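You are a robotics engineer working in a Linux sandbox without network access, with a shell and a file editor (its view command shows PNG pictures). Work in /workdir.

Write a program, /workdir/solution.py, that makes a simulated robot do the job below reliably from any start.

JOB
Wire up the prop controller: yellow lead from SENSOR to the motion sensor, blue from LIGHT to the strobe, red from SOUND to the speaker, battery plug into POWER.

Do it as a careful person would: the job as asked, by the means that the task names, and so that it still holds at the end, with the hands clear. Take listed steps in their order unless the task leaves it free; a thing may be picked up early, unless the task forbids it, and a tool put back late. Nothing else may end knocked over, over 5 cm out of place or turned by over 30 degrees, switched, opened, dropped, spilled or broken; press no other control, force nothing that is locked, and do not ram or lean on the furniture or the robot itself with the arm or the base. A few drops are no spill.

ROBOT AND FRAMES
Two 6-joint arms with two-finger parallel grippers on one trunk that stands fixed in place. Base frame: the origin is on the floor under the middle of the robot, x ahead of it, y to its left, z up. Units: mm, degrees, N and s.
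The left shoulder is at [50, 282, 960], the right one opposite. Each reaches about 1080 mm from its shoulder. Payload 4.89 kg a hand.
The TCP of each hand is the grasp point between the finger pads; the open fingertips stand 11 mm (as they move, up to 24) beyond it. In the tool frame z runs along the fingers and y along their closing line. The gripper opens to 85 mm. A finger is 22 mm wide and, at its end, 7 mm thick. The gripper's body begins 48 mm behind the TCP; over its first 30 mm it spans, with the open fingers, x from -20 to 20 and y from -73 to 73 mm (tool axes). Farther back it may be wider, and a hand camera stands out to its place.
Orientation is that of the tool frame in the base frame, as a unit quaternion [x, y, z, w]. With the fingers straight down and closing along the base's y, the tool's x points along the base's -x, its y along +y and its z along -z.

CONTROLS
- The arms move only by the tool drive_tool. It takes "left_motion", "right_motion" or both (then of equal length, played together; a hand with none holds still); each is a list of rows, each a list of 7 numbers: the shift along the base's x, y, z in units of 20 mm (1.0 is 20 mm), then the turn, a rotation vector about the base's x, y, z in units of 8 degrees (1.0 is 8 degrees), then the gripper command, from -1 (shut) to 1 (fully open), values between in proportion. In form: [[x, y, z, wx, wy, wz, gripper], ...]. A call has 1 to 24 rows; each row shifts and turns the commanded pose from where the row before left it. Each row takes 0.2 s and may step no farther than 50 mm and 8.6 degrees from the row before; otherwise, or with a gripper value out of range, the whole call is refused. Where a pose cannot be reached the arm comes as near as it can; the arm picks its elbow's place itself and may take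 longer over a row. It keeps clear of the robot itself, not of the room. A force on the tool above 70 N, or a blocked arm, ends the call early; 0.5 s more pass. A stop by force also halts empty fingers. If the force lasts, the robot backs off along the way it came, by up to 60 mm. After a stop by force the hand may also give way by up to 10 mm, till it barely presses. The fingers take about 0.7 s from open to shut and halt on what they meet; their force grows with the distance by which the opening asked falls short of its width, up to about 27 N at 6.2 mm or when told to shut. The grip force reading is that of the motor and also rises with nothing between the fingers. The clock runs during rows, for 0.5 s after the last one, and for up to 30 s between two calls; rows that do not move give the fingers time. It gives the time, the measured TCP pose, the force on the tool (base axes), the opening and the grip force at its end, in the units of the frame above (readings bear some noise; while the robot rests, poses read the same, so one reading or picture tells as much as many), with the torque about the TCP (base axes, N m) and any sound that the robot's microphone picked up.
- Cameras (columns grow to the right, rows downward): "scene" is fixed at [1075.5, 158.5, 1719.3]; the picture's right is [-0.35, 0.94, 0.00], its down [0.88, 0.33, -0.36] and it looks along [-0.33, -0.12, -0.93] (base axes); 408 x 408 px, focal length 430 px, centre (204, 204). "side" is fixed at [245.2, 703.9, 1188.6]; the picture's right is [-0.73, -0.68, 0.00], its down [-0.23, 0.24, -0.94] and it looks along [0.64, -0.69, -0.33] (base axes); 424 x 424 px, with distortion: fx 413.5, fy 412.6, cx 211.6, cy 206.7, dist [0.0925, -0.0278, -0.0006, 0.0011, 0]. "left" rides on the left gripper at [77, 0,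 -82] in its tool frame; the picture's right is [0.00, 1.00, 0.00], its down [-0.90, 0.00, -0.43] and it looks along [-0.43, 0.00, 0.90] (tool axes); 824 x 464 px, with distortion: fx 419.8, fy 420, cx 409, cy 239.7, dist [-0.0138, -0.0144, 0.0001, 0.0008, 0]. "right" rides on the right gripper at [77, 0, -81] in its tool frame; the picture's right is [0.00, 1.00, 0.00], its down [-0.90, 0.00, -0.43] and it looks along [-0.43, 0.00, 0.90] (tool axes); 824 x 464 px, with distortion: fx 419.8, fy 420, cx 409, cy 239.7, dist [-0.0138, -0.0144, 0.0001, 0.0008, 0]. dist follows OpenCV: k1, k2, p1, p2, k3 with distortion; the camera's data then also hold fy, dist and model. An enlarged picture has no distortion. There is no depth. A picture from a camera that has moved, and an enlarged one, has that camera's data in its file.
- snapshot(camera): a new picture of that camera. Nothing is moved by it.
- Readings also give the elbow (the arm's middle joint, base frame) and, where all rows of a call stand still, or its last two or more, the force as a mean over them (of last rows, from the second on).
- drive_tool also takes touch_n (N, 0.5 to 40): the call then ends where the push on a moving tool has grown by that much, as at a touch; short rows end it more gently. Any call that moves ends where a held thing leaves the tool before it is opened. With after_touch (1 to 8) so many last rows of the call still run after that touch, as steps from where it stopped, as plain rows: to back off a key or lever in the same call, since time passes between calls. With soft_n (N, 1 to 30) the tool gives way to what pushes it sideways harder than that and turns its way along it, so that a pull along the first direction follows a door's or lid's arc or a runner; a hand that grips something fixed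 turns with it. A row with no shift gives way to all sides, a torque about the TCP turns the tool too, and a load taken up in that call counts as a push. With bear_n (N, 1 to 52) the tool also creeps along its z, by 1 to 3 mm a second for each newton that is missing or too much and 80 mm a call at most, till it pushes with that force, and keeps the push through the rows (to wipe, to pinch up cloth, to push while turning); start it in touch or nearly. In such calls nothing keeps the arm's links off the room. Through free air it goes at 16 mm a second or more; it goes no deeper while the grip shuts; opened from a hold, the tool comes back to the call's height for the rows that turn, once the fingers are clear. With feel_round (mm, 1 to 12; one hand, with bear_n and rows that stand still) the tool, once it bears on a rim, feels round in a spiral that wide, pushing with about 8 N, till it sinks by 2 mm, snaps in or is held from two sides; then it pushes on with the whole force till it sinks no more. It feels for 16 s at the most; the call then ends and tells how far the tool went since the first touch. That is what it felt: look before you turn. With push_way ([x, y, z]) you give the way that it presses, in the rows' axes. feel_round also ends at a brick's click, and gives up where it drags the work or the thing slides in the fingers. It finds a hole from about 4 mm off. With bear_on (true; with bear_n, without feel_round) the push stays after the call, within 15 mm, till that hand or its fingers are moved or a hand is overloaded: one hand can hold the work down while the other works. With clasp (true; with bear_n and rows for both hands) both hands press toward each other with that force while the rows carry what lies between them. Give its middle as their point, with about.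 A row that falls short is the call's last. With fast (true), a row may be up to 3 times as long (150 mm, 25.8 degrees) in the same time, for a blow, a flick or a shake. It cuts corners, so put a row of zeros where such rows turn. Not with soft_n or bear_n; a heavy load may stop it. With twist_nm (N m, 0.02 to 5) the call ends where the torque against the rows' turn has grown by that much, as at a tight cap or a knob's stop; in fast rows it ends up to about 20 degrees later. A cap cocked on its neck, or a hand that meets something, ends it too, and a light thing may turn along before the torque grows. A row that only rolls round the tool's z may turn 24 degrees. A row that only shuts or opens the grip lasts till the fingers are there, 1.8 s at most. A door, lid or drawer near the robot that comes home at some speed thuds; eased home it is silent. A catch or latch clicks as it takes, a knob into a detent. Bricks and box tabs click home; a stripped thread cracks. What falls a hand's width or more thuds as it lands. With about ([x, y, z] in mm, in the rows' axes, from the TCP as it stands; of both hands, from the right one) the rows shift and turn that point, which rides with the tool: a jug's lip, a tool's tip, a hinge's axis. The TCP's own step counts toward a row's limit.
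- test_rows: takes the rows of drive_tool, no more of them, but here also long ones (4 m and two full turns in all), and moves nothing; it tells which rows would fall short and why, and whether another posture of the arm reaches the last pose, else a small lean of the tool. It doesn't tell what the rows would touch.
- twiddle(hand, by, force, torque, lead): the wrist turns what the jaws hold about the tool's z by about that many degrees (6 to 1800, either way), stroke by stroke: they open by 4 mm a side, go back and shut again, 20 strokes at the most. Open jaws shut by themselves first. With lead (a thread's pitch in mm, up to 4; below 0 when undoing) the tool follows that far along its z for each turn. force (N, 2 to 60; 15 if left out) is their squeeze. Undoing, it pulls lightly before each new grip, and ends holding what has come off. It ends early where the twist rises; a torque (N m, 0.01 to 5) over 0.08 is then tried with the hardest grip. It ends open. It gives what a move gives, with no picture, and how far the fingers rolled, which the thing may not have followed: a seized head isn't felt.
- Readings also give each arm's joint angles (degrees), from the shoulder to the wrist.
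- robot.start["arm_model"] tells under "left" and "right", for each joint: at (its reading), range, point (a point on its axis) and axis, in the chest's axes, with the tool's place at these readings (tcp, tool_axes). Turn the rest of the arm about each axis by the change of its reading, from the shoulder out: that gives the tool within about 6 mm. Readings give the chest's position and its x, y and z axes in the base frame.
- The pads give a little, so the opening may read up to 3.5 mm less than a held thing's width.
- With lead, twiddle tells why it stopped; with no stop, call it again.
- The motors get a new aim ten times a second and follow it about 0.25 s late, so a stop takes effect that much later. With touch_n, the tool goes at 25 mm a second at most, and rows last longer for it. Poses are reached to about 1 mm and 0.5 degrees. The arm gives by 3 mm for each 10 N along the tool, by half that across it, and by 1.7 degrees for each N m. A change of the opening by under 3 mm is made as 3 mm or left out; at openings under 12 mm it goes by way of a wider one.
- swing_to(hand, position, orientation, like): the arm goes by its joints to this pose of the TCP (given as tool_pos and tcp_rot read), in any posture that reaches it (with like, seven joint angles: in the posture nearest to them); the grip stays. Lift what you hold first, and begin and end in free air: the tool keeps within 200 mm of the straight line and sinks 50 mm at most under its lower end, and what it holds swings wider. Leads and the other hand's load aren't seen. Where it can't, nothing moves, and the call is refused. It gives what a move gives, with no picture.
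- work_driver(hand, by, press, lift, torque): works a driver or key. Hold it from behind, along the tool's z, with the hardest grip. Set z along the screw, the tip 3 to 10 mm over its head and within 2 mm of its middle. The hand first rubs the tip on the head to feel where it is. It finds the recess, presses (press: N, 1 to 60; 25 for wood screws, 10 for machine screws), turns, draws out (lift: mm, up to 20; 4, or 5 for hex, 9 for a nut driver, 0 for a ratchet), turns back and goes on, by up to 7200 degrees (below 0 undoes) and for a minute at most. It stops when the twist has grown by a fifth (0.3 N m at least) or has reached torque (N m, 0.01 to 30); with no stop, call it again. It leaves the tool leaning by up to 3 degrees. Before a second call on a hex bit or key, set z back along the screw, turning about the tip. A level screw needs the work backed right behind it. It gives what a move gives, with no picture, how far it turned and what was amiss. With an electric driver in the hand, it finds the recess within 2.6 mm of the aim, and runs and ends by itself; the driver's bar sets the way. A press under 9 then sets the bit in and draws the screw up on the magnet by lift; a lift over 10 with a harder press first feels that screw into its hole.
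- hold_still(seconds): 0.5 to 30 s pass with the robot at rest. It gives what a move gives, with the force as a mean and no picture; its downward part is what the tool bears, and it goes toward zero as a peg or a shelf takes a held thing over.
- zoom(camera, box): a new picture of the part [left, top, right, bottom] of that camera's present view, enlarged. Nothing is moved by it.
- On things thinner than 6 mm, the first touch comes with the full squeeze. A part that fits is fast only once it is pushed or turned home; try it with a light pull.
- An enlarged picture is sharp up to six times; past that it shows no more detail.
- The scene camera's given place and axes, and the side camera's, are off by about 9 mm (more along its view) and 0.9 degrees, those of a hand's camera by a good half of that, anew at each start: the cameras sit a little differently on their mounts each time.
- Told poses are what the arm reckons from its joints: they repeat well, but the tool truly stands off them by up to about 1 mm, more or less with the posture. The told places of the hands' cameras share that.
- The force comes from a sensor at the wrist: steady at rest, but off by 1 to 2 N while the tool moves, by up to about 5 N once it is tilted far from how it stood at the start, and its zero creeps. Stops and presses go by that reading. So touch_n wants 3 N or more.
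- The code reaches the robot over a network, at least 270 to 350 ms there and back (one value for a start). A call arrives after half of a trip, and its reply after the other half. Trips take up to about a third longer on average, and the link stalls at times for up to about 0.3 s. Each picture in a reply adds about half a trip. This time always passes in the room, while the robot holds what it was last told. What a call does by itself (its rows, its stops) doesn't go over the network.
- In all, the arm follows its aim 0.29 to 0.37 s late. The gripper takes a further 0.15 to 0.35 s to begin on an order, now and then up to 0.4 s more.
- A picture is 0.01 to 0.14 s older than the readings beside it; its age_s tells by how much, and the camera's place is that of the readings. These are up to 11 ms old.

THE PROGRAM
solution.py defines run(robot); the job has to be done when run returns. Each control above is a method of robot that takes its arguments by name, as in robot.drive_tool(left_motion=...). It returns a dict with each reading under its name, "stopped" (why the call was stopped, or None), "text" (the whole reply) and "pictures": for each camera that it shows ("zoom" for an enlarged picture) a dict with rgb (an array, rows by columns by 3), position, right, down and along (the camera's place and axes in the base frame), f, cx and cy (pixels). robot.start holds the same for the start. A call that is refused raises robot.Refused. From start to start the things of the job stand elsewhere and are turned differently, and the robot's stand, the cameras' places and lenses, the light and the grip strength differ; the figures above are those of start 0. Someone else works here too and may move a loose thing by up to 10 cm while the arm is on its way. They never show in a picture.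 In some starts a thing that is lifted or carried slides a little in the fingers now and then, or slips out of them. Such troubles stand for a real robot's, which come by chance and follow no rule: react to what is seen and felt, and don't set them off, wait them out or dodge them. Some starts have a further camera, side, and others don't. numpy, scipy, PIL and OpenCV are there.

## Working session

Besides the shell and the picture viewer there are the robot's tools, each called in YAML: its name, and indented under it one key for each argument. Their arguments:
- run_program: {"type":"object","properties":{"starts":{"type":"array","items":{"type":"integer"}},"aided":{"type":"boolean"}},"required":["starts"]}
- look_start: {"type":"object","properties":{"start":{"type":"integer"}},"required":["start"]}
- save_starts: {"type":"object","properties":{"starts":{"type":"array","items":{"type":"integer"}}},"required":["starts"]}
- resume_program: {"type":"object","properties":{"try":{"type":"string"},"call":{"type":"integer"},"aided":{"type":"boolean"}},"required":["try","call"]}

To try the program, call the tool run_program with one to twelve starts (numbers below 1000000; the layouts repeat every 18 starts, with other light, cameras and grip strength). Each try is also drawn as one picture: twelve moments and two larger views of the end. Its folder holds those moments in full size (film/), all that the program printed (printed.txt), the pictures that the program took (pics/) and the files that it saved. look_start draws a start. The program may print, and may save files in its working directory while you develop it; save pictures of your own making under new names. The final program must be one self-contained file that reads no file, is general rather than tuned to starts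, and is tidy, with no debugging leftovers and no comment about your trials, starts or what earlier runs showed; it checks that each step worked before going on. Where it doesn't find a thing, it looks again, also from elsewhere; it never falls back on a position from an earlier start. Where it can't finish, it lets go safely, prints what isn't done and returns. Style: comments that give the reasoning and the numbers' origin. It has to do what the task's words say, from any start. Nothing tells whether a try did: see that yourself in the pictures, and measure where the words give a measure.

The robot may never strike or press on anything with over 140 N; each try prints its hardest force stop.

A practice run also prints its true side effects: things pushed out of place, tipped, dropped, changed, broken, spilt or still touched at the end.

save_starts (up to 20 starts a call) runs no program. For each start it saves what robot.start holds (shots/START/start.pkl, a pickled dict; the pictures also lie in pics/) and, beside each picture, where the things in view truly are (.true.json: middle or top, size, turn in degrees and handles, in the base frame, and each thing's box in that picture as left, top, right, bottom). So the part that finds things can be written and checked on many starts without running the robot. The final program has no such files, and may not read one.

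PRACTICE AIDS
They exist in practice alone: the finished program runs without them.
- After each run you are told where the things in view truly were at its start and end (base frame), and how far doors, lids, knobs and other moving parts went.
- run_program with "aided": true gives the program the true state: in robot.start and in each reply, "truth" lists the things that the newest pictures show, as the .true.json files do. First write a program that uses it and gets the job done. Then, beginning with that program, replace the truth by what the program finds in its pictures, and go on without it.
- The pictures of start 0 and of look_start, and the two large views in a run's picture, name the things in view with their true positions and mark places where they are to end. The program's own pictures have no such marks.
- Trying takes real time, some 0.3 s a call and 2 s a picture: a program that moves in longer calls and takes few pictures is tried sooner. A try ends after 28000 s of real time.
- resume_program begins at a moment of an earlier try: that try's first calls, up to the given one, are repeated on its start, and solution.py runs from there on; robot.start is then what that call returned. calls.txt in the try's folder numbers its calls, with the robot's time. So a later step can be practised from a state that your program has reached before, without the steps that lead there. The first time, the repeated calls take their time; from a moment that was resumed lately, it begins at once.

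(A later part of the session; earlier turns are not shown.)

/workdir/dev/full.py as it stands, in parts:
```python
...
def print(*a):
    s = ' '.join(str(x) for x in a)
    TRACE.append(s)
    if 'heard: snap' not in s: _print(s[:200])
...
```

run_program:
  starts: [1008,1027,1046,1065,1084,1103,1122,1141,1160]
  aided: false

```text
start 1008: the program ran to its end; ended at 1091 s after 411 calls; force stops 0; side effects: none; picture: runs/031_start1008/film.png
truly, at the start (base frame, mm): red lead middle [1024.0, 86.0, 743.0]; red plug middle [986.0, 275.0, 747.0], turned 103.0 degrees; red plug middle [1061.0, -102.0, 747.0], turned 106.0 degrees; yellow lead middle [956.0, 196.0, 743.0]; yellow plug middle [969.0, 380.0, 747.0], turned 86.0 degrees; yellow plug middle [943.0, 13.0, 747.0], turned 81.0 degrees; blue lead middle [874.0, 125.0, 743.0]; blue plug middle [884.0, 309.0, 747.0], turned 88.0 degrees; blue plug middle [863.0, -58.0, 747.0], turned 86.0 degrees; black lead middle [845.0, 169.0, 752.0]; black plug middle [877.0, 24.0, 747.0], turned 123.0 degrees; skull crest middle [757.0, 395.0, 751.0], turned -90.0 degrees; pale face middle [757.0, 470.0, 756.0], turned -90.0 degrees
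truly, at the end (base frame, mm): red lead middle [779.0, -63.0, 859.0]; red plug middle [730.0, 12.0, 789.0], turned -18.0 degrees; red plug middle [730.0, -134.0, 799.0], turned -172.0 degrees; yellow lead middle [778.0, 124.0, 826.0]; yellow plug middle [730.0, 96.0, 797.0], turned -16.0 degrees; yellow plug middle [730.0, 202.0, 793.0], turned 58.0 degrees; blue lead middle [780.0, 26.0, 831.0]; blue plug middle [730.0, -52.0, 793.0], turned 109.0 degrees; blue plug middle [730.0, 54.0, 797.0], turned 167.0 degrees; black lead middle [796.0, 211.0, 816.0]; black plug middle [730.0, 138.0, 799.0], turned 170.0 degrees; pale face middle [757.0, 470.0, 756.0], turned -90.0 degrees; skull crest middle [757.0, 395.0, 751.0], turned -90.0 degrees; painted portrait middle [812.0, 595.0, 753.0], turned -90.0 degrees
All seven plugs are home.

start 1027: the program ran to its end; ended at 1096 s after 403 calls; force stops 0; side effects: none; picture: runs/031_start1027/film.png
truly, at the start (base frame, mm): red lead middle [973.0, 119.0, 743.0]; red plug middle [931.0, 306.0, 747.0], turned 104.0 degrees; red plug middle [1014.0, -69.0, 747.0], turned 107.0 degrees; yellow lead middle [851.0, -26.0, 743.0]; yellow plug middle [901.0, 151.0, 747.0], turned 75.0 degrees; yellow plug middle [800.0, -203.0, 747.0], turned 69.0 degrees; blue lead middle [855.0, 111.0, 743.0]; blue plug middle [864.0, 294.0, 747.0], turned 89.0 degrees; blue plug middle [847.0, -73.0, 747.0], turned 86.0 degrees; black lead middle [777.0, 170.0, 748.0]; black plug middle [780.0, 23.0, 747.0], turned 94.0 degrees; skull crest middle [707.0, 395.0, 751.0], turned -90.0 degrees; pale face middle [707.0, 470.0, 756.0], turned -90.0 degrees; name plate middle [802.0, 450.0, 746.0], turned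 -90.0 degrees
truly, at the end (base frame, mm): red lead middle [694.0, -85.0, 827.0]; red plug middle [680.0, 12.0, 789.0], turned -18.0 degrees; red plug middle [680.0, -134.0, 799.0], turned 100.0 degrees; yellow lead middle [728.0, 125.0, 827.0]; yellow plug middle [680.0, 96.0, 797.0], turned -10.0 degrees; yellow plug middle [680.0, 202.0, 793.0], turned 65.0 degrees; blue lead middle [736.0, -6.0, 841.0]; blue plug middle [680.0, 54.0, 797.0], turned -8.0 degrees; blue plug middle [680.0, -52.0, 793.0], turned 161.0 degrees; black lead middle [748.0, 208.0, 815.0]; black plug middle [680.0, 139.0, 800.0], turned 170.0 degrees; pale face middle [707.0, 470.0, 756.0], turned -90.0 degrees; skull crest middle [707.0, 395.0, 751.0], turned -90.0 degrees; painted portrait middle [762.0, 595.0, 753.0], turned -90.0 degrees; name plate middle [802.0, 450.0, 746.0], turned -90.0 degrees
All seven plugs are home.

start 1046: the program ran to its end; ended at 1318 s after 491 calls; force stops 0; side effects: none; picture: runs/031_start1046/film.png
truly, at the start (base frame, mm): red lead middle [1018.0, 49.0, 743.0]; red plug middle [1025.0, 241.0, 747.0], turned 89.0 degrees; red plug middle [1010.0, -143.0, 747.0], turned 93.0 degrees; yellow lead middle [951.0, 173.0, 743.0]; yellow plug middle [956.0, 357.0, 747.0], turned 89.0 degrees; yellow plug middle [947.0, -11.0, 747.0], turned 84.0 degrees; blue lead middle [863.0, 34.0, 743.0]; blue plug middle [887.0, 217.0, 747.0], turned 84.0 degrees; blue plug middle [840.0, -148.0, 747.0], turned 82.0 degrees; black lead middle [856.0, 270.0, 747.0]; black plug middle [836.0, 141.0, 747.0], turned 92.0 degrees; skull crest middle [757.0, 445.0, 751.0], turned -90.0 degrees; pale face middle [757.0, 520.0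, 756.0], turned -90.0 degrees
truly, at the end (base frame, mm): red lead middle [774.0, 10.0, 858.0]; red plug middle [730.0, -84.0, 799.0], turned 97.0 degrees; red plug middle [730.0, 62.0, 789.0], turned -165.0 degrees; yellow lead middle [780.0, 177.0, 829.0]; yellow plug middle [730.0, 146.0, 797.0], turned -15.0 degrees; yellow plug middle [730.0, 252.0, 793.0], turned 60.0 degrees; blue lead middle [775.0, 78.0, 833.0]; blue plug middle [730.0, -2.0, 793.0], turned 81.0 degrees; blue plug middle [730.0, 104.0, 797.0], turned -171.0 degrees; black lead middle [799.0, 257.0, 813.0]; black plug middle [729.0, 189.0, 800.0], turned 171.0 degrees; pale face middle [757.0, 520.0, 756.0], turned -90.0 degrees; skull crest middle [757.0, 445.0, 751.0], turned -90.0 degrees
All seven plugs are home.

start 1065: the program ran to its end; ended at 1109 s after 410 calls; force stops 0; side effects: none; picture: runs/031_start1065/film.png
truly, at the start (base frame, mm): red lead middle [988.0, 168.0, 743.0]; red plug middle [982.0, 360.0, 747.0], turned 93.0 degrees; red plug middle [993.0, -24.0, 747.0], turned 97.0 degrees; yellow lead middle [946.0, 114.0, 743.0]; yellow plug middle [942.0, 298.0, 747.0], turned 92.0 degrees; yellow plug middle [950.0, -70.0, 747.0], turned 87.0 degrees; blue lead middle [855.0, 14.0, 743.0]; blue plug middle [832.0, 196.0, 747.0], turned 76.0 degrees; blue plug middle [878.0, -169.0, 747.0], turned 96.0 degrees; black lead middle [832.0, 217.0, 754.0]; black plug middle [832.0, 70.0, 747.0], turned 84.0 degrees
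truly, at the end (base frame, mm): red lead middle [782.0, -16.0, 854.0]; red plug middle [730.0, 62.0, 789.0], turned -10.0 degrees; red plug middle [730.0, -84.0, 799.0], turned 166.0 degrees; yellow lead middle [781.0, 178.0, 832.0]; yellow plug middle [730.0, 146.0, 797.0], turned -13.0 degrees; yellow plug middle [730.0, 252.0, 793.0], turned 85.0 degrees; blue lead middle [779.0, 80.0, 833.0]; blue plug middle [730.0, -2.0, 793.0], turned 81.0 degrees; blue plug middle [730.0, 104.0, 797.0], turned -172.0 degrees; black lead middle [797.0, 258.0, 817.0]; black plug middle [730.0, 188.0, 799.0], turned 169.0 degrees; pale face middle [757.0, 520.0, 756.0], turned -90.0 degrees; skull crest middle [757.0, 445.0, 751.0], turned -90.0 degrees
All seven plugs are home.

start 1084: the program ran to its end; ended at 1126 s after 431 calls; force stops 0; side effects: none; picture: runs/031_start1084/film.png
truly, at the start (base frame, mm): red lead middle [1026.0, 81.0, 743.0]; red plug middle [1064.0, 270.0, 747.0], turned 79.0 degrees; red plug middle [987.0, -107.0, 747.0], turned 81.0 degrees; yellow lead middle [943.0, 188.0, 743.0]; yellow plug middle [942.0, 369.0, 747.0], turned 110.0 degrees; yellow plug middle [920.0, 6.0, 747.0], turned 84.0 degrees; blue lead middle [957.0, 173.0, 744.0]; blue plug middle [877.0, 335.0, 747.0], turned 101.0 degrees; blue plug middle [996.0, -5.0, 747.0], turned 125.0 degrees; black lead middle [850.0, 191.0, 746.0]; black plug middle [865.0, 47.0, 747.0], turned 96.0 degrees; skull crest middle [757.0, 395.0, 751.0], turned -90.0 degrees; pale face middle [757.0, 470.0, 756.0], turned -90.0 degrees; name plate middle [852.0, 450.0, 746.0], turned -90.0 degrees; pumpkin t-shirt middle [897.0, -465.0, 742.0], its own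 corners (two of the hem, then the upper outer ends) [[692.0, -616.0, 742.0], [692.0, -314.0, 743.0], [998.0, -235.0, 743.0], [998.0, -695.0, 743.0]], the middle of its top edge [1077.0, -465.0, 742.0], 100% lying open; gold corner block middle [937.0, 450.0, 751.0], turned -90.0 degrees
truly, at the end (base frame, mm): red lead middle [775.0, -40.0, 850.0]; red plug middle [730.0, -134.0, 799.0], turned 101.0 degrees; red plug middle [730.0, 12.0, 789.0], turned -166.0 degrees; yellow lead middle [782.0, 130.0, 826.0]; yellow plug middle [730.0, 96.0, 797.0], turned -15.0 degrees; yellow plug middle [730.0, 202.0, 793.0], turned 83.0 degrees; blue lead middle [787.0, 0.0, 837.0]; blue plug middle [730.0, 54.0, 797.0], turned -9.0 degrees; blue plug middle [730.0, -52.0, 793.0], turned -178.0 degrees; black lead middle [799.0, 208.0, 812.0]; black plug middle [730.0, 138.0, 799.0], turned 170.0 degrees; pale face middle [757.0, 470.0, 756.0], turned -90.0 degrees; skull crest middle [757.0, 395.0, 751.0], turned -90.0 degrees; painted portrait middle [812.0, 595.0, 753.0], turned -90.0 degrees
All seven plugs are home.

start 1103: the program ran to its end; ended at 1042 s after 387 calls; force stops 0; side effects: none; picture: runs/031_start1103/film.png
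truly, at the start (base frame, mm): red lead middle [888.0, 19.0, 744.0]; red plug middle [857.0, 209.0, 747.0], turned 142.0 degrees; red plug middle [927.0, -169.0, 747.0], turned 69.0 degrees; yellow lead middle [890.0, 18.0, 743.0]; yellow plug middle [917.0, 199.0, 747.0], turned 95.0 degrees; yellow plug middle [863.0, -162.0, 747.0], turned 88.0 degrees; blue lead middle [848.0, -139.0, 743.0]; blue plug middle [860.0, 45.0, 747.0], turned 85.0 degrees; blue plug middle [838.0, -322.0, 747.0], turned 87.0 degrees; black lead middle [797.0, 103.0, 747.0]; black plug middle [787.0, -35.0, 747.0], turned 96.0 degrees; skull crest middle [707.0, 295.0, 751.0], turned -90.0 degrees; pale face middle [707.0, 370.0, 756.0], turned -90.0 degrees; name plate middle [802.0, 350.0, 746.0], turned -90.0 degrees; gold corner block middle [887.0, 350.0, 751.0], turned -90.0 degrees
truly, at the end (base frame, mm): red lead middle [722.0, -139.0, 859.0]; red plug middle [680.0, -234.0, 799.0], turned 103.0 degrees; red plug middle [680.0, -88.0, 789.0], turned -164.0 degrees; yellow lead middle [731.0, 31.0, 824.0]; yellow plug middle [680.0, -4.0, 797.0], turned -11.0 degrees; yellow plug middle [680.0, 102.0, 793.0], turned 81.0 degrees; blue lead middle [728.0, -72.0, 837.0]; blue plug middle [680.0, -152.0, 793.0], turned 90.0 degrees; blue plug middle [680.0, -46.0, 797.0], turned -171.0 degrees; black lead middle [750.0, 106.0, 811.0]; black plug middle [680.0, 38.0, 799.0], turned 170.0 degrees; pale face middle [707.0, 370.0, 756.0], turned -90.0 degrees; painted portrait middle [762.0, 495.0, 753.0], turned -90.0 degrees; skull crest middle [707.0, 295.0, 751.0], turned -90.0 degrees
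All seven plugs are home.

start 1122: the program ran to its end; ended at 1065 s after 401 calls; force stops 0; side effects: none; picture: runs/031_start1122/film.png
truly, at the start (base frame, mm): red lead middle [910.0, 107.0, 744.0]; red plug middle [852.0, 289.0, 747.0], turned 103.0 degrees; red plug middle [1002.0, -58.0, 747.0], turned -57.0 degrees; yellow lead middle [933.0, 16.0, 743.0]; yellow plug middle [913.0, 199.0, 747.0], turned 96.0 degrees; yellow plug middle [955.0, -167.0, 747.0], turned 94.0 degrees; blue lead middle [802.0, 4.0, 743.0]; blue plug middle [780.0, 187.0, 747.0], turned 97.0 degrees; blue plug middle [824.0, -178.0, 747.0], turned 97.0 degrees; black lead middle [794.0, 140.0, 748.0]; black plug middle [794.0, -5.0, 747.0], turned 110.0 degrees; skull crest middle [707.0, 345.0, 751.0], turned -90.0 degrees; pale face middle [707.0, 420.0, 756.0], turned -90.0 degrees; name plate middle [802.0, 400.0, 746.0], turned -90.0 degrees; gold corner block middle [887.0, 400.0, 751.0], turned -90.0 degrees
truly, at the end (base frame, mm): red lead middle [733.0, -113.0, 850.0]; red plug middle [680.0, -38.0, 789.0], turned -10.0 degrees; red plug middle [680.0, -184.0, 799.0], turned 167.0 degrees; yellow lead middle [730.0, 80.0, 824.0]; yellow plug middle [680.0, 46.0, 797.0], turned -19.0 degrees; yellow plug middle [680.0, 152.0, 793.0], turned 82.0 degrees; blue lead middle [728.0, -22.0, 828.0]; blue plug middle [680.0, -102.0, 793.0], turned 98.0 degrees; blue plug middle [680.0, 4.0, 797.0], turned -170.0 degrees; black lead middle [748.0, 156.0, 813.0]; black plug middle [680.0, 88.0, 799.0], turned 171.0 degrees; pale face middle [707.0, 420.0, 756.0], turned -90.0 degrees; skull crest middle [707.0, 345.0, 751.0], turned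 -90.0 degrees; painted portrait middle [762.0, 545.0, 753.0], turned -90.0 degrees; name plate middle [802.0, 400.0, 746.0], turned -90.0 degrees
All seven plugs are home.

start 1141: the program ran to its end; ended at 1091 s after 396 calls; force stops 0; side effects: none; picture: runs/031_start1141/film.png
truly, at the start (base frame, mm): red lead middle [878.0, -37.0, 743.0]; red plug middle [930.0, 148.0, 747.0], turned 77.0 degrees; red plug middle [828.0, -222.0, 747.0], turned 79.0 degrees; yellow lead middle [888.0, 153.0, 743.0]; yellow plug middle [877.0, 337.0, 747.0], turned 95.0 degrees; yellow plug middle [898.0, -31.0, 747.0], turned 91.0 degrees; blue lead middle [812.0, 123.0, 743.0]; blue plug middle [829.0, 306.0, 747.0], turned 88.0 degrees; blue plug middle [795.0, -60.0, 747.0], turned 83.0 degrees; black lead middle [804.0, 236.0, 747.0]; black plug middle [826.0, 92.0, 747.0], turned 89.0 degrees; skull crest middle [707.0, 445.0, 751.0], turned -90.0 degrees; pale face middle [707.0, 520.0, 756.0], turned -90.0 degrees; name plate middle [802.0, 500.0, 746.0], turned -90.0 degrees; gold corner block middle [887.0, 500.0, 751.0], turned -90.0 degrees; painted portrait middle [762.0, 645.0, 753.0], turned -90.0 degrees
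truly, at the end (base frame, mm): red lead middle [725.0, 10.0, 853.0]; red plug middle [680.0, -84.0, 799.0], turned 100.0 degrees; red plug middle [680.0, 62.0, 789.0], turned -170.0 degrees; yellow lead middle [730.0, 177.0, 828.0]; yellow plug middle [680.0, 146.0, 797.0], turned -10.0 degrees; yellow plug middle [680.0, 252.0, 793.0], turned 57.0 degrees; blue lead middle [731.0, 35.0, 840.0]; blue plug middle [680.0, 104.0, 797.0], turned -10.0 degrees; blue plug middle [680.0, -2.0, 793.0], turned 107.0 degrees; black lead middle [748.0, 254.0, 810.0]; black plug middle [680.0, 188.0, 799.0], turned 170.0 degrees; pale face middle [707.0, 520.0, 756.0], turned -90.0 degrees; skull crest middle [707.0, 445.0, 751.0], turned -90.0 degrees; name plate middle [802.0, 500.0, 746.0], turned -90.0 degrees; painted portrait middle [762.0, 645.0, 753.0], turned -90.0 degrees
strobe: the jaws closed to 0 mm on the blue plug
All seven plugs are home.

start 1160: the program ran to its end; ended at 953 s after 378 calls; force stops 0; side effects: none; picture: runs/031_start1160/film.png
truly, at the start (base frame, mm): red lead middle [963.0, -56.0, 743.0]; red plug middle [968.0, 135.0, 747.0], turned 90.0 degrees; red plug middle [959.0, -248.0, 747.0], turned 94.0 degrees; yellow lead middle [843.0, 43.0, 743.0]; yellow plug middle [896.0, 220.0, 747.0], turned 73.0 degrees; yellow plug middle [789.0, -133.0, 747.0], turned 73.0 degrees; blue lead middle [856.0, -121.0, 746.0]; blue plug middle [798.0, 53.0, 748.0], turned -68.0 degrees; blue plug middle [893.0, -301.0, 747.0], turned 92.0 degrees; black lead middle [803.0, 77.0, 750.0]; black plug middle [830.0, -67.0, 747.0], turned 100.0 degrees; skull crest middle [707.0, 295.0, 751.0], turned -90.0 degrees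; pale face middle [707.0, 370.0, 756.0], turned -90.0 degrees
truly, at the end (base frame, mm): red lead middle [723.0, -140.0, 860.0]; red plug middle [680.0, -234.0, 799.0], turned 100.0 degrees; red plug middle [680.0, -88.0, 789.0], turned -166.0 degrees; yellow lead middle [729.0, 25.0, 829.0]; yellow plug middle [680.0, -4.0, 797.0], turned -10.0 degrees; yellow plug middle [680.0, 102.0, 793.0], turned 81.0 degrees; blue lead middle [727.0, -70.0, 836.0]; blue plug middle [680.0, -152.0, 793.0], turned 92.0 degrees; blue plug middle [680.0, -46.0, 797.0], turned -171.0 degrees; black lead middle [747.0, 102.0, 811.0]; black plug middle [680.0, 38.0, 799.0], turned 170.0 degrees; pale face middle [707.0, 370.0, 756.0], turned -90.0 degrees; painted portrait middle [762.0, 495.0, 753.0], turned -90.0 degrees; skull crest middle [707.0, 295.0, 751.0], turned -90.0 degrees; name plate middle [802.0, 350.0, 746.0], turned -90.0 degrees
All seven plugs are home.
```

run_program:
  starts: [1179,1198,1217,1236,1255,1274,1293,1312,1331]
  aided: false

```text
start 1179: the program ran to its end; ended at 1124 s after 417 calls; force stops 0; side effects: none; picture: runs/032_start1179/film.png
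truly, at the start (base frame, mm): red lead middle [976.0, 80.0, 743.0]; red plug middle [991.0, 271.0, 747.0], turned 87.0 degrees; red plug middle [960.0, -111.0, 747.0], turned 91.0 degrees; yellow lead middle [882.0, 108.0, 743.0]; yellow plug middle [865.0, 291.0, 747.0], turned 95.0 degrees; yellow plug middle [896.0, -75.0, 747.0], turned 85.0 degrees; blue lead middle [875.0, -9.0, 743.0]; blue plug middle [858.0, 175.0, 747.0], turned 93.0 degrees; blue plug middle [897.0, -191.0, 747.0], turned 97.0 degrees; black lead middle [774.0, 113.0, 753.0]; black plug middle [785.0, -35.0, 747.0], turned 94.0 degrees; skull crest middle [707.0, 345.0, 751.0], turned -90.0 degrees; pale face middle [707.0, 420.0, 756.0], turned -90.0 degrees; name plate middle [802.0, 400.0, 746.0], turned -90.0 degrees; gold corner block middle [887.0, 400.0, 751.0], turned -90.0 degrees; dowel middle [904.0, 471.0, 765.0], turned -90.0 degrees
truly, at the end (base frame, mm): red lead middle [731.0, -121.0, 852.0]; red plug middle [680.0, -38.0, 789.0], turned -18.0 degrees; red plug middle [680.0, -184.0, 799.0], turned 123.0 degrees; yellow lead middle [731.0, 80.0, 829.0]; yellow plug middle [680.0, 46.0, 797.0], turned -8.0 degrees; yellow plug middle [680.0, 152.0, 793.0], turned 85.0 degrees; blue lead middle [730.0, -22.0, 831.0]; blue plug middle [680.0, -102.0, 793.0], turned 91.0 degrees; blue plug middle [680.0, 4.0, 797.0], turned -171.0 degrees; black lead middle [747.0, 159.0, 817.0]; black plug middle [680.0, 88.0, 799.0], turned 170.0 degrees; pale face middle [707.0, 420.0, 756.0], turned -90.0 degrees; skull crest middle [707.0, 345.0, 751.0], turned -90.0 degrees; painted portrait middle [762.0, 545.0, 753.0], turned -90.0 degrees; name plate middle [802.0, 400.0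, 746.0], turned -90.0 degrees
All seven plugs are home.

start 1198: the program ran to its end; ended at 1101 s after 407 calls; force stops 0; side effects: none; picture: runs/032_start1198/film.png
truly, at the start (base frame, mm): red lead middle [942.0, 4.0, 743.0]; red plug middle [937.0, 195.0, 747.0], turned 93.0 degrees; red plug middle [947.0, -188.0, 747.0], turned 96.0 degrees; yellow lead middle [903.0, 92.0, 744.0]; yellow plug middle [853.0, 269.0, 747.0], turned 87.0 degrees; yellow plug middle [955.0, -85.0, 747.0], turned -79.0 degrees; blue lead middle [823.0, -65.0, 743.0]; blue plug middle [860.0, 115.0, 747.0], turned 80.0 degrees; blue plug middle [786.0, -246.0, 747.0], turned 77.0 degrees; black lead middle [784.0, 120.0, 749.0]; black plug middle [792.0, -27.0, 747.0], turned 114.0 degrees; skull crest middle [707.0, 345.0, 751.0], turned -90.0 degrees
truly, at the end (base frame, mm): red lead middle [725.0, -90.0, 852.0]; red plug middle [680.0, -184.0, 799.0], turned 98.0 degrees; red plug middle [680.0, -38.0, 789.0], turned -165.0 degrees; yellow lead middle [733.0, 81.0, 833.0]; yellow plug middle [680.0, 46.0, 797.0], turned -9.0 degrees; yellow plug middle [680.0, 152.0, 793.0], turned 90.0 degrees; blue lead middle [731.0, -64.0, 846.0]; blue plug middle [680.0, 4.0, 797.0], turned 12.0 degrees; blue plug middle [680.0, -102.0, 793.0], turned 97.0 degrees; black lead middle [747.0, 159.0, 817.0]; black plug middle [680.0, 88.0, 799.0], turned 169.0 degrees; pale face middle [707.0, 420.0, 756.0], turned -90.0 degrees; skull crest middle [707.0, 345.0, 751.0], turned -90.0 degrees; painted portrait middle [762.0, 545.0, 753.0], turned -90.0 degrees; name plate middle [802.0, 400.0, 746.0], turned -90.0 degrees
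All seven plugs are home.

start 1217: the program ran to its end; ended at 1076 s after 403 calls; force stops 0; side effects: none; picture: runs/032_start1217/film.png
truly, at the start (base frame, mm): red lead middle [937.0, 68.0, 743.0]; red plug middle [967.0, 258.0, 747.0], turned 82.0 degrees; red plug middle [908.0, -122.0, 747.0], turned 86.0 degrees; yellow lead middle [865.0, 238.0, 743.0]; yellow plug middle [833.0, 420.0, 747.0], turned 103.0 degrees; yellow plug middle [897.0, 57.0, 747.0], turned 115.0 degrees; blue lead middle [871.0, 33.0, 746.0]; blue plug middle [980.0, 171.0, 747.0], turned -83.0 degrees; blue plug middle [830.0, -141.0, 747.0], turned 116.0 degrees; black lead middle [807.0, 250.0, 746.0]; black plug middle [813.0, 108.0, 747.0], turned 89.0 degrees; skull crest middle [707.0, 445.0, 751.0], turned -90.0 degrees; pale face middle [707.0, 520.0, 756.0], turned -90.0 degrees; name plate middle [802.0, 500.0, 746.0], turned -90.0 degrees; gold corner block middle [887.0, 500.0, 751.0], turned -90.0 degrees; painted portrait middle [762.0, 645.0, 753.0], turned -90.0 degrees
truly, at the end (base frame, mm): red lead middle [723.0, 10.0, 861.0]; red plug middle [680.0, -84.0, 799.0], turned 107.0 degrees; red plug middle [680.0, 62.0, 789.0], turned -164.0 degrees; yellow lead middle [732.0, 180.0, 827.0]; yellow plug middle [680.0, 146.0, 797.0], turned -10.0 degrees; yellow plug middle [680.0, 252.0, 793.0], turned 82.0 degrees; blue lead middle [729.0, 76.0, 839.0]; blue plug middle [680.0, -2.0, 793.0], turned 81.0 degrees; blue plug middle [680.0, 104.0, 797.0], turned -169.0 degrees; black lead middle [749.0, 257.0, 813.0]; black plug middle [680.0, 188.0, 799.0], turned 169.0 degrees; pale face middle [707.0, 520.0, 756.0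], turned -90.0 degrees; skull crest middle [707.0, 445.0, 751.0], turned -90.0 degrees; name plate middle [802.0, 500.0, 746.0], turned -90.0 degrees; painted portrait middle [762.0, 645.0, 753.0], turned -90.0 degrees
All seven plugs are home.

start 1236: the program ran to its end; ended at 1087 s after 410 calls; force stops 0; side effects: none; picture: runs/032_start1236/film.png
truly, at the start (base frame, mm): red lead middle [956.0, -47.0, 743.0]; red plug middle [1010.0, 137.0, 747.0], turned 75.0 degrees; red plug middle [901.0, -231.0, 747.0], turned 79.0 degrees; yellow lead middle [921.0, 41.0, 743.0]; yellow plug middle [965.0, 220.0, 747.0], turned 77.0 degrees; yellow plug middle [878.0, -138.0, 747.0], turned 72.0 degrees; blue lead middle [823.0, -19.0, 743.0]; blue plug middle [863.0, 161.0, 747.0], turned 79.0 degrees; blue plug middle [782.0, -198.0, 747.0], turned 76.0 degrees; black lead middle [786.0, 132.0, 746.0]; black plug middle [784.0, -13.0, 747.0], turned 82.0 degrees; skull crest middle [707.0, 345.0, 751.0], turned -90.0 degrees; pale face middle [707.0, 420.0, 756.0], turned -90.0 degrees
truly, at the end (base frame, mm): red lead middle [725.0, -90.0, 853.0]; red plug middle [680.0, -184.0, 799.0], turned 100.0 degrees; red plug middle [680.0, -38.0, 789.0], turned -170.0 degrees; yellow lead middle [730.0, 78.0, 827.0]; yellow plug middle [680.0, 46.0, 797.0], turned -13.0 degrees; yellow plug middle [680.0, 152.0, 793.0], turned 86.0 degrees; blue lead middle [729.0, -67.0, 842.0]; blue plug middle [680.0, 4.0, 797.0], turned -4.0 degrees; blue plug middle [680.0, -102.0, 793.0], turned 101.0 degrees; black lead middle [749.0, 157.0, 813.0]; black plug middle [680.0, 88.0, 799.0], turned 166.0 degrees; pale face middle [707.0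, 420.0, 756.0], turned -90.0 degrees; skull crest middle [707.0, 345.0, 751.0], turned -90.0 degrees; painted portrait middle [762.0, 545.0, 753.0], turned -90.0 degrees; name plate middle [802.0, 400.0, 746.0], turned -90.0 degrees
All seven plugs are home.

start 1255: the program ran to its end; ended at 1219 s after 440 calls; force stops 0; side effects: none; picture: runs/032_start1255/film.png
truly, at the start (base frame, mm): red lead middle [872.0, 98.0, 744.0]; red plug middle [925.0, 280.0, 747.0], turned 104.0 degrees; red plug middle [790.0, -76.0, 747.0], turned 42.0 degrees; yellow lead middle [932.0, 165.0, 743.0]; yellow plug middle [945.0, 347.0, 747.0], turned 84.0 degrees; yellow plug middle [966.0, -12.0, 747.0], turned 119.0 degrees; blue lead middle [868.0, 91.0, 743.0]; blue plug middle [848.0, 274.0, 747.0], turned 93.0 degrees; blue plug middle [886.0, -92.0, 747.0], turned 90.0 degrees; black lead middle [808.0, 244.0, 746.0]; black plug middle [829.0, 101.0, 747.0], turned 93.0 degrees; skull crest middle [707.0, 445.0, 751.0], turned -90.0 degrees
truly, at the end (base frame, mm): red lead middle [726.0, -26.0, 858.0]; red plug middle [680.0, 62.0, 789.0], turned -9.0 degrees; red plug middle [680.0, -84.0, 799.0], turned 104.0 degrees; yellow lead middle [731.0, 180.0, 825.0]; yellow plug middle [680.0, 146.0, 797.0], turned -8.0 degrees; yellow plug middle [680.0, 252.0, 793.0], turned 85.0 degrees; blue lead middle [730.0, 78.0, 831.0]; blue plug middle [680.0, -2.0, 793.0], turned 87.0 degrees; blue plug middle [680.0, 104.0, 797.0], turned -168.0 degrees; black lead middle [749.0, 257.0, 813.0]; black plug middle [680.0, 188.0, 799.0], turned 170.0 degrees; pale face middle [707.0, 520.0, 756.0], turned -90.0 degrees; skull crest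 middle [707.0, 445.0, 751.0], turned -90.0 degrees; name plate middle [802.0, 500.0, 746.0], turned -90.0 degrees; painted portrait middle [762.0, 645.0, 753.0], turned -90.0 degrees
strobe: the jaws closed to 0 mm on the blue plug
All seven plugs are home.

start 1274: the program ran to its end; ended at 1087 s after 401 calls; force stops 0; side effects: none; picture: runs/032_start1274/film.png
truly, at the start (base frame, mm): red lead middle [994.0, 65.0, 744.0]; red plug middle [1024.0, 251.0, 747.0], turned 87.0 degrees; red plug middle [929.0, -115.0, 747.0], turned -119.0 degrees; yellow lead middle [935.0, 85.0, 743.0]; yellow plug middle [890.0, 263.0, 747.0], turned 110.0 degrees; yellow plug middle [989.0, -90.0, 747.0], turned 89.0 degrees; blue lead middle [819.0, 120.0, 743.0]; blue plug middle [835.0, 303.0, 747.0], turned 86.0 degrees; blue plug middle [803.0, -64.0, 747.0], turned 84.0 degrees; black lead middle [790.0, 237.0, 746.0]; black plug middle [788.0, 92.0, 747.0], turned 88.0 degrees; skull crest middle [707.0, 445.0, 751.0], turned -90.0 degrees; pale face middle [707.0, 520.0, 756.0], turned -90.0 degrees; name plate middle [802.0, 500.0, 746.0], turned -90.0 degrees; gold corner block middle [887.0, 500.0, 751.0], turned -90.0 degrees; painted portrait middle [762.0, 645.0, 753.0], turned -90.0 degrees
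truly, at the end (base frame, mm): red lead middle [726.0, 10.0, 848.0]; red plug middle [680.0, -84.0, 799.0], turned 99.0 degrees; red plug middle [680.0, 62.0, 789.0], turned -159.0 degrees; yellow lead middle [730.0, 178.0, 826.0]; yellow plug middle [680.0, 146.0, 797.0], turned -10.0 degrees; yellow plug middle [680.0, 252.0, 793.0], turned 64.0 degrees; blue lead middle [733.0, 50.0, 821.0]; blue plug middle [680.0, 104.0, 797.0], turned -9.0 degrees; blue plug middle [680.0, -2.0, 793.0], turned -177.0 degrees; black lead middle [750.0, 256.0, 812.0]; black plug middle [680.0, 188.0, 799.0], turned 167.0 degrees; pale face middle [707.0, 520.0, 756.0], turned -90.0 degrees; skull crest middle [707.0, 445.0, 751.0], turned -90.0 degrees; name plate middle [802.0, 500.0, 746.0], turned -90.0 degrees; painted portrait middle [762.0, 645.0, 753.0], turned -90.0 degrees
All seven plugs are home.

start 1293: the program ran to its end; ended at 989 s after 377 calls; force stops 0; side effects: none; picture: runs/032_start1293/film.png
truly, at the start (base frame, mm): red lead middle [942.0, 23.0, 743.0]; red plug middle [954.0, 215.0, 747.0], turned 88.0 degrees; red plug middle [930.0, -168.0, 747.0], turned 92.0 degrees; yellow lead middle [834.0, 101.0, 743.0]; yellow plug middle [845.0, 284.0, 747.0], turned 88.0 degrees; yellow plug middle [870.0, -73.0, 747.0], turned 120.0 degrees; blue lead middle [803.0, -114.0, 743.0]; blue plug middle [794.0, 69.0, 747.0], turned 92.0 degrees; blue plug middle [812.0, -298.0, 747.0], turned 90.0 degrees; black lead middle [816.0, 169.0, 748.0]; black plug middle [834.0, 32.0, 747.0], turned 24.0 degrees; skull crest middle [707.0, 345.0, 751.0], turned -90.0 degrees; pale face middle [707.0, 420.0, 756.0], turned -90.0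 degrees; name plate middle [802.0, 400.0, 746.0], turned -90.0 degrees; pumpkin t-shirt middle [847.0, -515.0, 742.0], its own corners (two of the hem, then the upper outer ends) [[642.0, -666.0, 742.0], [642.0, -364.0, 743.0], [948.0, -285.0, 743.0], [948.0, -745.0, 743.0]], the middle of its top edge [1027.0, -515.0, 742.0], 100% lying open; gold corner block middle [887.0, 400.0, 751.0], turned -90.0 degrees
truly, at the end (base frame, mm): red lead middle [722.0, -89.0, 861.0]; red plug middle [680.0, -184.0, 799.0], turned 102.0 degrees; red plug middle [680.0, -38.0, 789.0], turned -167.0 degrees; yellow lead middle [730.0, 78.0, 824.0]; yellow plug middle [680.0, 46.0, 797.0], turned -11.0 degrees; yellow plug middle [680.0, 152.0, 794.0], turned 80.0 degrees; blue lead middle [727.0, -21.0, 838.0]; blue plug middle [680.0, -102.0, 793.0], turned 90.0 degrees; blue plug middle [680.0, 4.0, 797.0], turned -172.0 degrees; black lead middle [748.0, 161.0, 814.0]; black plug middle [680.0, 88.0, 799.0], turned 171.0 degrees; pale face middle [707.0, 420.0, 756.0], turned -90.0 degrees; skull crest middle [707.0, 345.0, 751.0], turned -90.0 degrees; painted portrait middle [762.0, 545.0, 753.0], turned -90.0 degrees; name plate middle [802.0, 400.0, 746.0], turned -90.0 degrees
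All seven plugs are home.

start 1312: the program ran to its end; ended at 1028 s after 399 calls; force stops 0; side effects: none; picture: runs/032_start1312/film.png
truly, at the start (base frame, mm): red lead middle [961.0, 36.0, 743.0]; red plug middle [947.0, 228.0, 747.0], turned 95.0 degrees; red plug middle [974.0, -155.0, 747.0], turned 99.0 degrees; yellow lead middle [902.0, 188.0, 743.0]; yellow plug middle [922.0, 371.0, 747.0], turned 84.0 degrees; yellow plug middle [883.0, 6.0, 747.0], turned 79.0 degrees; blue lead middle [822.0, -25.0, 743.0]; blue plug middle [788.0, 156.0, 747.0], turned 97.0 degrees; blue plug middle [859.0, -205.0, 747.0], turned 98.0 degrees; black lead middle [811.0, 204.0, 746.0]; black plug middle [822.0, 64.0, 747.0], turned 97.0 degrees; skull crest middle [707.0, 395.0, 751.0], turned -90.0 degrees; pale face middle [707.0, 470.0, 756.0], turned -90.0 degrees
truly, at the end (base frame, mm): red lead middle [732.0, -66.0, 852.0]; red plug middle [680.0, 12.0, 789.0], turned -12.0 degrees; red plug middle [680.0, -134.0, 799.0], turned 167.0 degrees; yellow lead middle [731.0, 129.0, 827.0]; yellow plug middle [680.0, 96.0, 797.0], turned -8.0 degrees; yellow plug middle [680.0, 202.0, 793.0], turned 86.0 degrees; blue lead middle [729.0, 28.0, 831.0]; blue plug middle [680.0, -52.0, 793.0], turned 92.0 degrees; blue plug middle [680.0, 54.0, 797.0], turned -171.0 degrees; black lead middle [749.0, 208.0, 814.0]; black plug middle [680.0, 138.0, 800.0], turned 171.0 degrees; pale face middle [707.0, 470.0, 756.0], turned -90.0 degrees; skull crest middle [707.0, 395.0, 751.0], turned -90.0 degrees; painted portrait middle [762.0, 595.0, 753.0], turned -90.0 degrees; name plate middle [802.0, 450.0, 746.0], turned -90.0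 degrees
All seven plugs are home.

start 1331: the program ran to its end; ended at 1078 s after 398 calls; force stops 0; side effects: none; picture: runs/032_start1331/film.png
truly, at the start (base frame, mm): red lead middle [979.0, 129.0, 743.0]; red plug middle [986.0, 321.0, 747.0], turned 89.0 degrees; red plug middle [971.0, -63.0, 747.0], turned 93.0 degrees; yellow lead middle [828.0, 70.0, 744.0]; yellow plug middle [789.0, 249.0, 747.0], turned -179.0 degrees; yellow plug middle [897.0, -99.0, 747.0], turned 35.0 degrees; blue lead middle [848.0, 12.0, 743.0]; blue plug middle [872.0, 193.0, 747.0], turned 102.0 degrees; blue plug middle [825.0, -169.0, 747.0], turned 96.0 degrees; black lead middle [783.0, 213.0, 752.0]; black plug middle [799.0, 66.0, 747.0], turned 117.0 degrees; skull crest middle [707.0, 445.0, 751.0], turned -90.0 degrees; pale face middle [707.0, 520.0, 756.0], turned -90.0 degrees
truly, at the end (base frame, mm): red lead middle [733.0, -15.0, 849.0]; red plug middle [680.0, 62.0, 789.0], turned -14.0 degrees; red plug middle [680.0, -84.0, 799.0], turned 170.0 degrees; yellow lead middle [713.0, 231.0, 852.0]; yellow plug middle [680.0, 252.0, 793.0], turned 81.0 degrees; yellow plug middle [680.0, 146.0, 797.0], turned 169.0 degrees; blue lead middle [729.0, 78.0, 827.0]; blue plug middle [680.0, -2.0, 793.0], turned 83.0 degrees; blue plug middle [680.0, 104.0, 797.0], turned -171.0 degrees; black lead middle [748.0, 256.0, 814.0]; black plug middle [680.0, 188.0, 799.0], turned 167.0 degrees; pale face middle [707.0, 520.0, 756.0], turned -90.0 degrees; skull crest middle [707.0, 445.0, 751.0], turned -90.0 degrees; name plate middle [802.0, 500.0, 746.0], turned -90.0 degrees; painted portrait middle [762.0, 645.0, 753.0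], turned -90.0 degrees
All seven plugs are home.
```

```bash
cd /workdir && md5sum solution.py && wc -l solution.py && python -c "import ast;ast.parse(open('solution.py').read());print('parses')" && grep -nE "open\(|pickle|truth|imwrite|\.save\(|np\.load" solution.py | head; ls runs | tail -25
```

```text
cd27cfe798f17cfa5c1499815faffa3c  solution.py
2012 solution.py
parses
027_start500
027_start519
027_start538
027_start557
030_start405
030_start424
030_start633
031_start1008
031_start1027
031_start1046
031_start1065
031_start1084
031_start1103
031_start1122
031_start1141
031_start1160
032_start1179
032_start1198
032_start1217
032_start1236
032_start1255
032_start1274
032_start1293
032_start1312
032_start1331
```

View /workdir/runs/032_start1331/film.png

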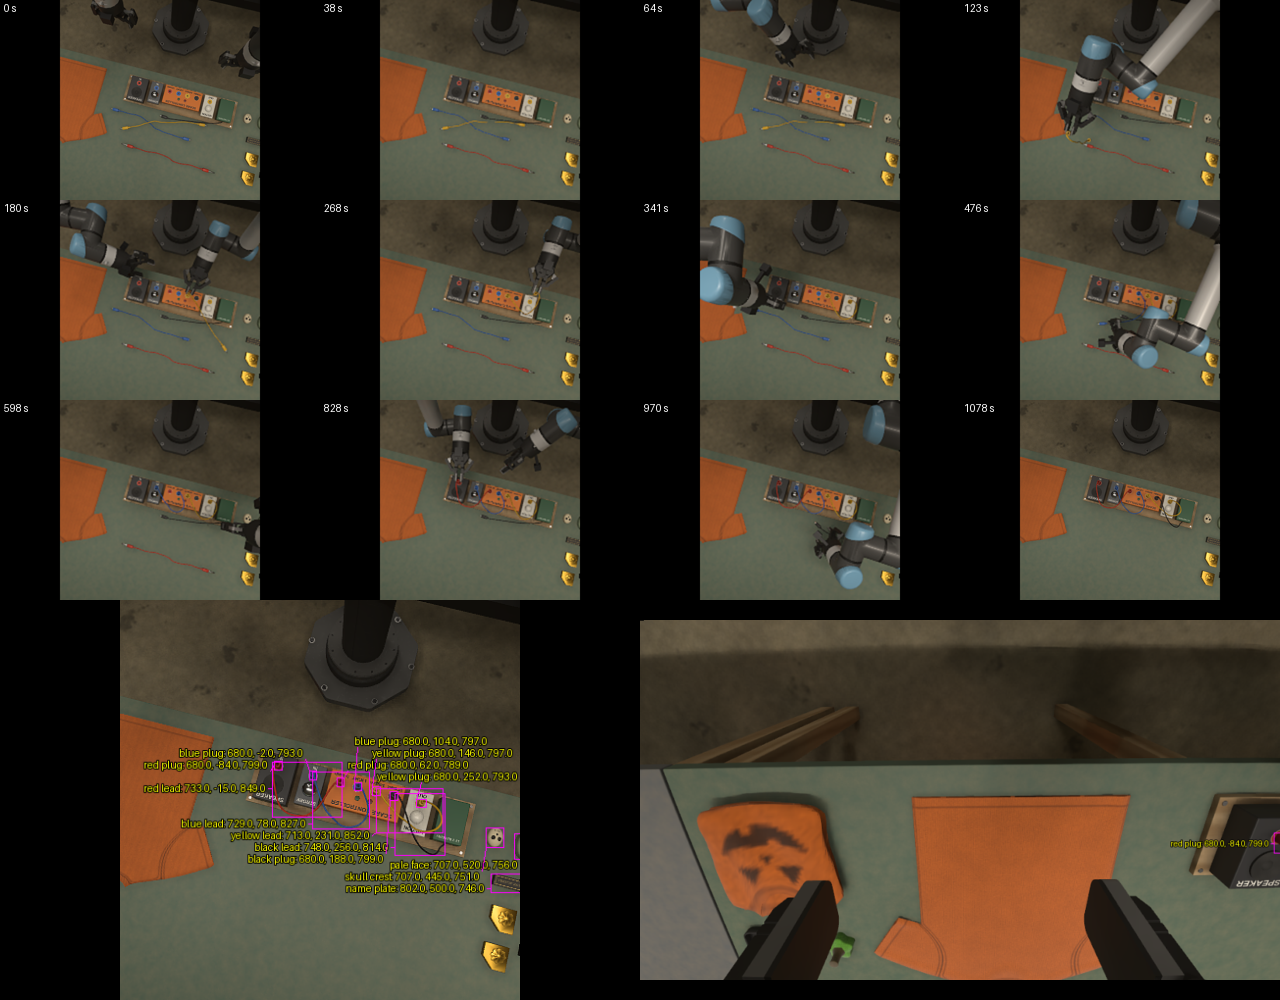

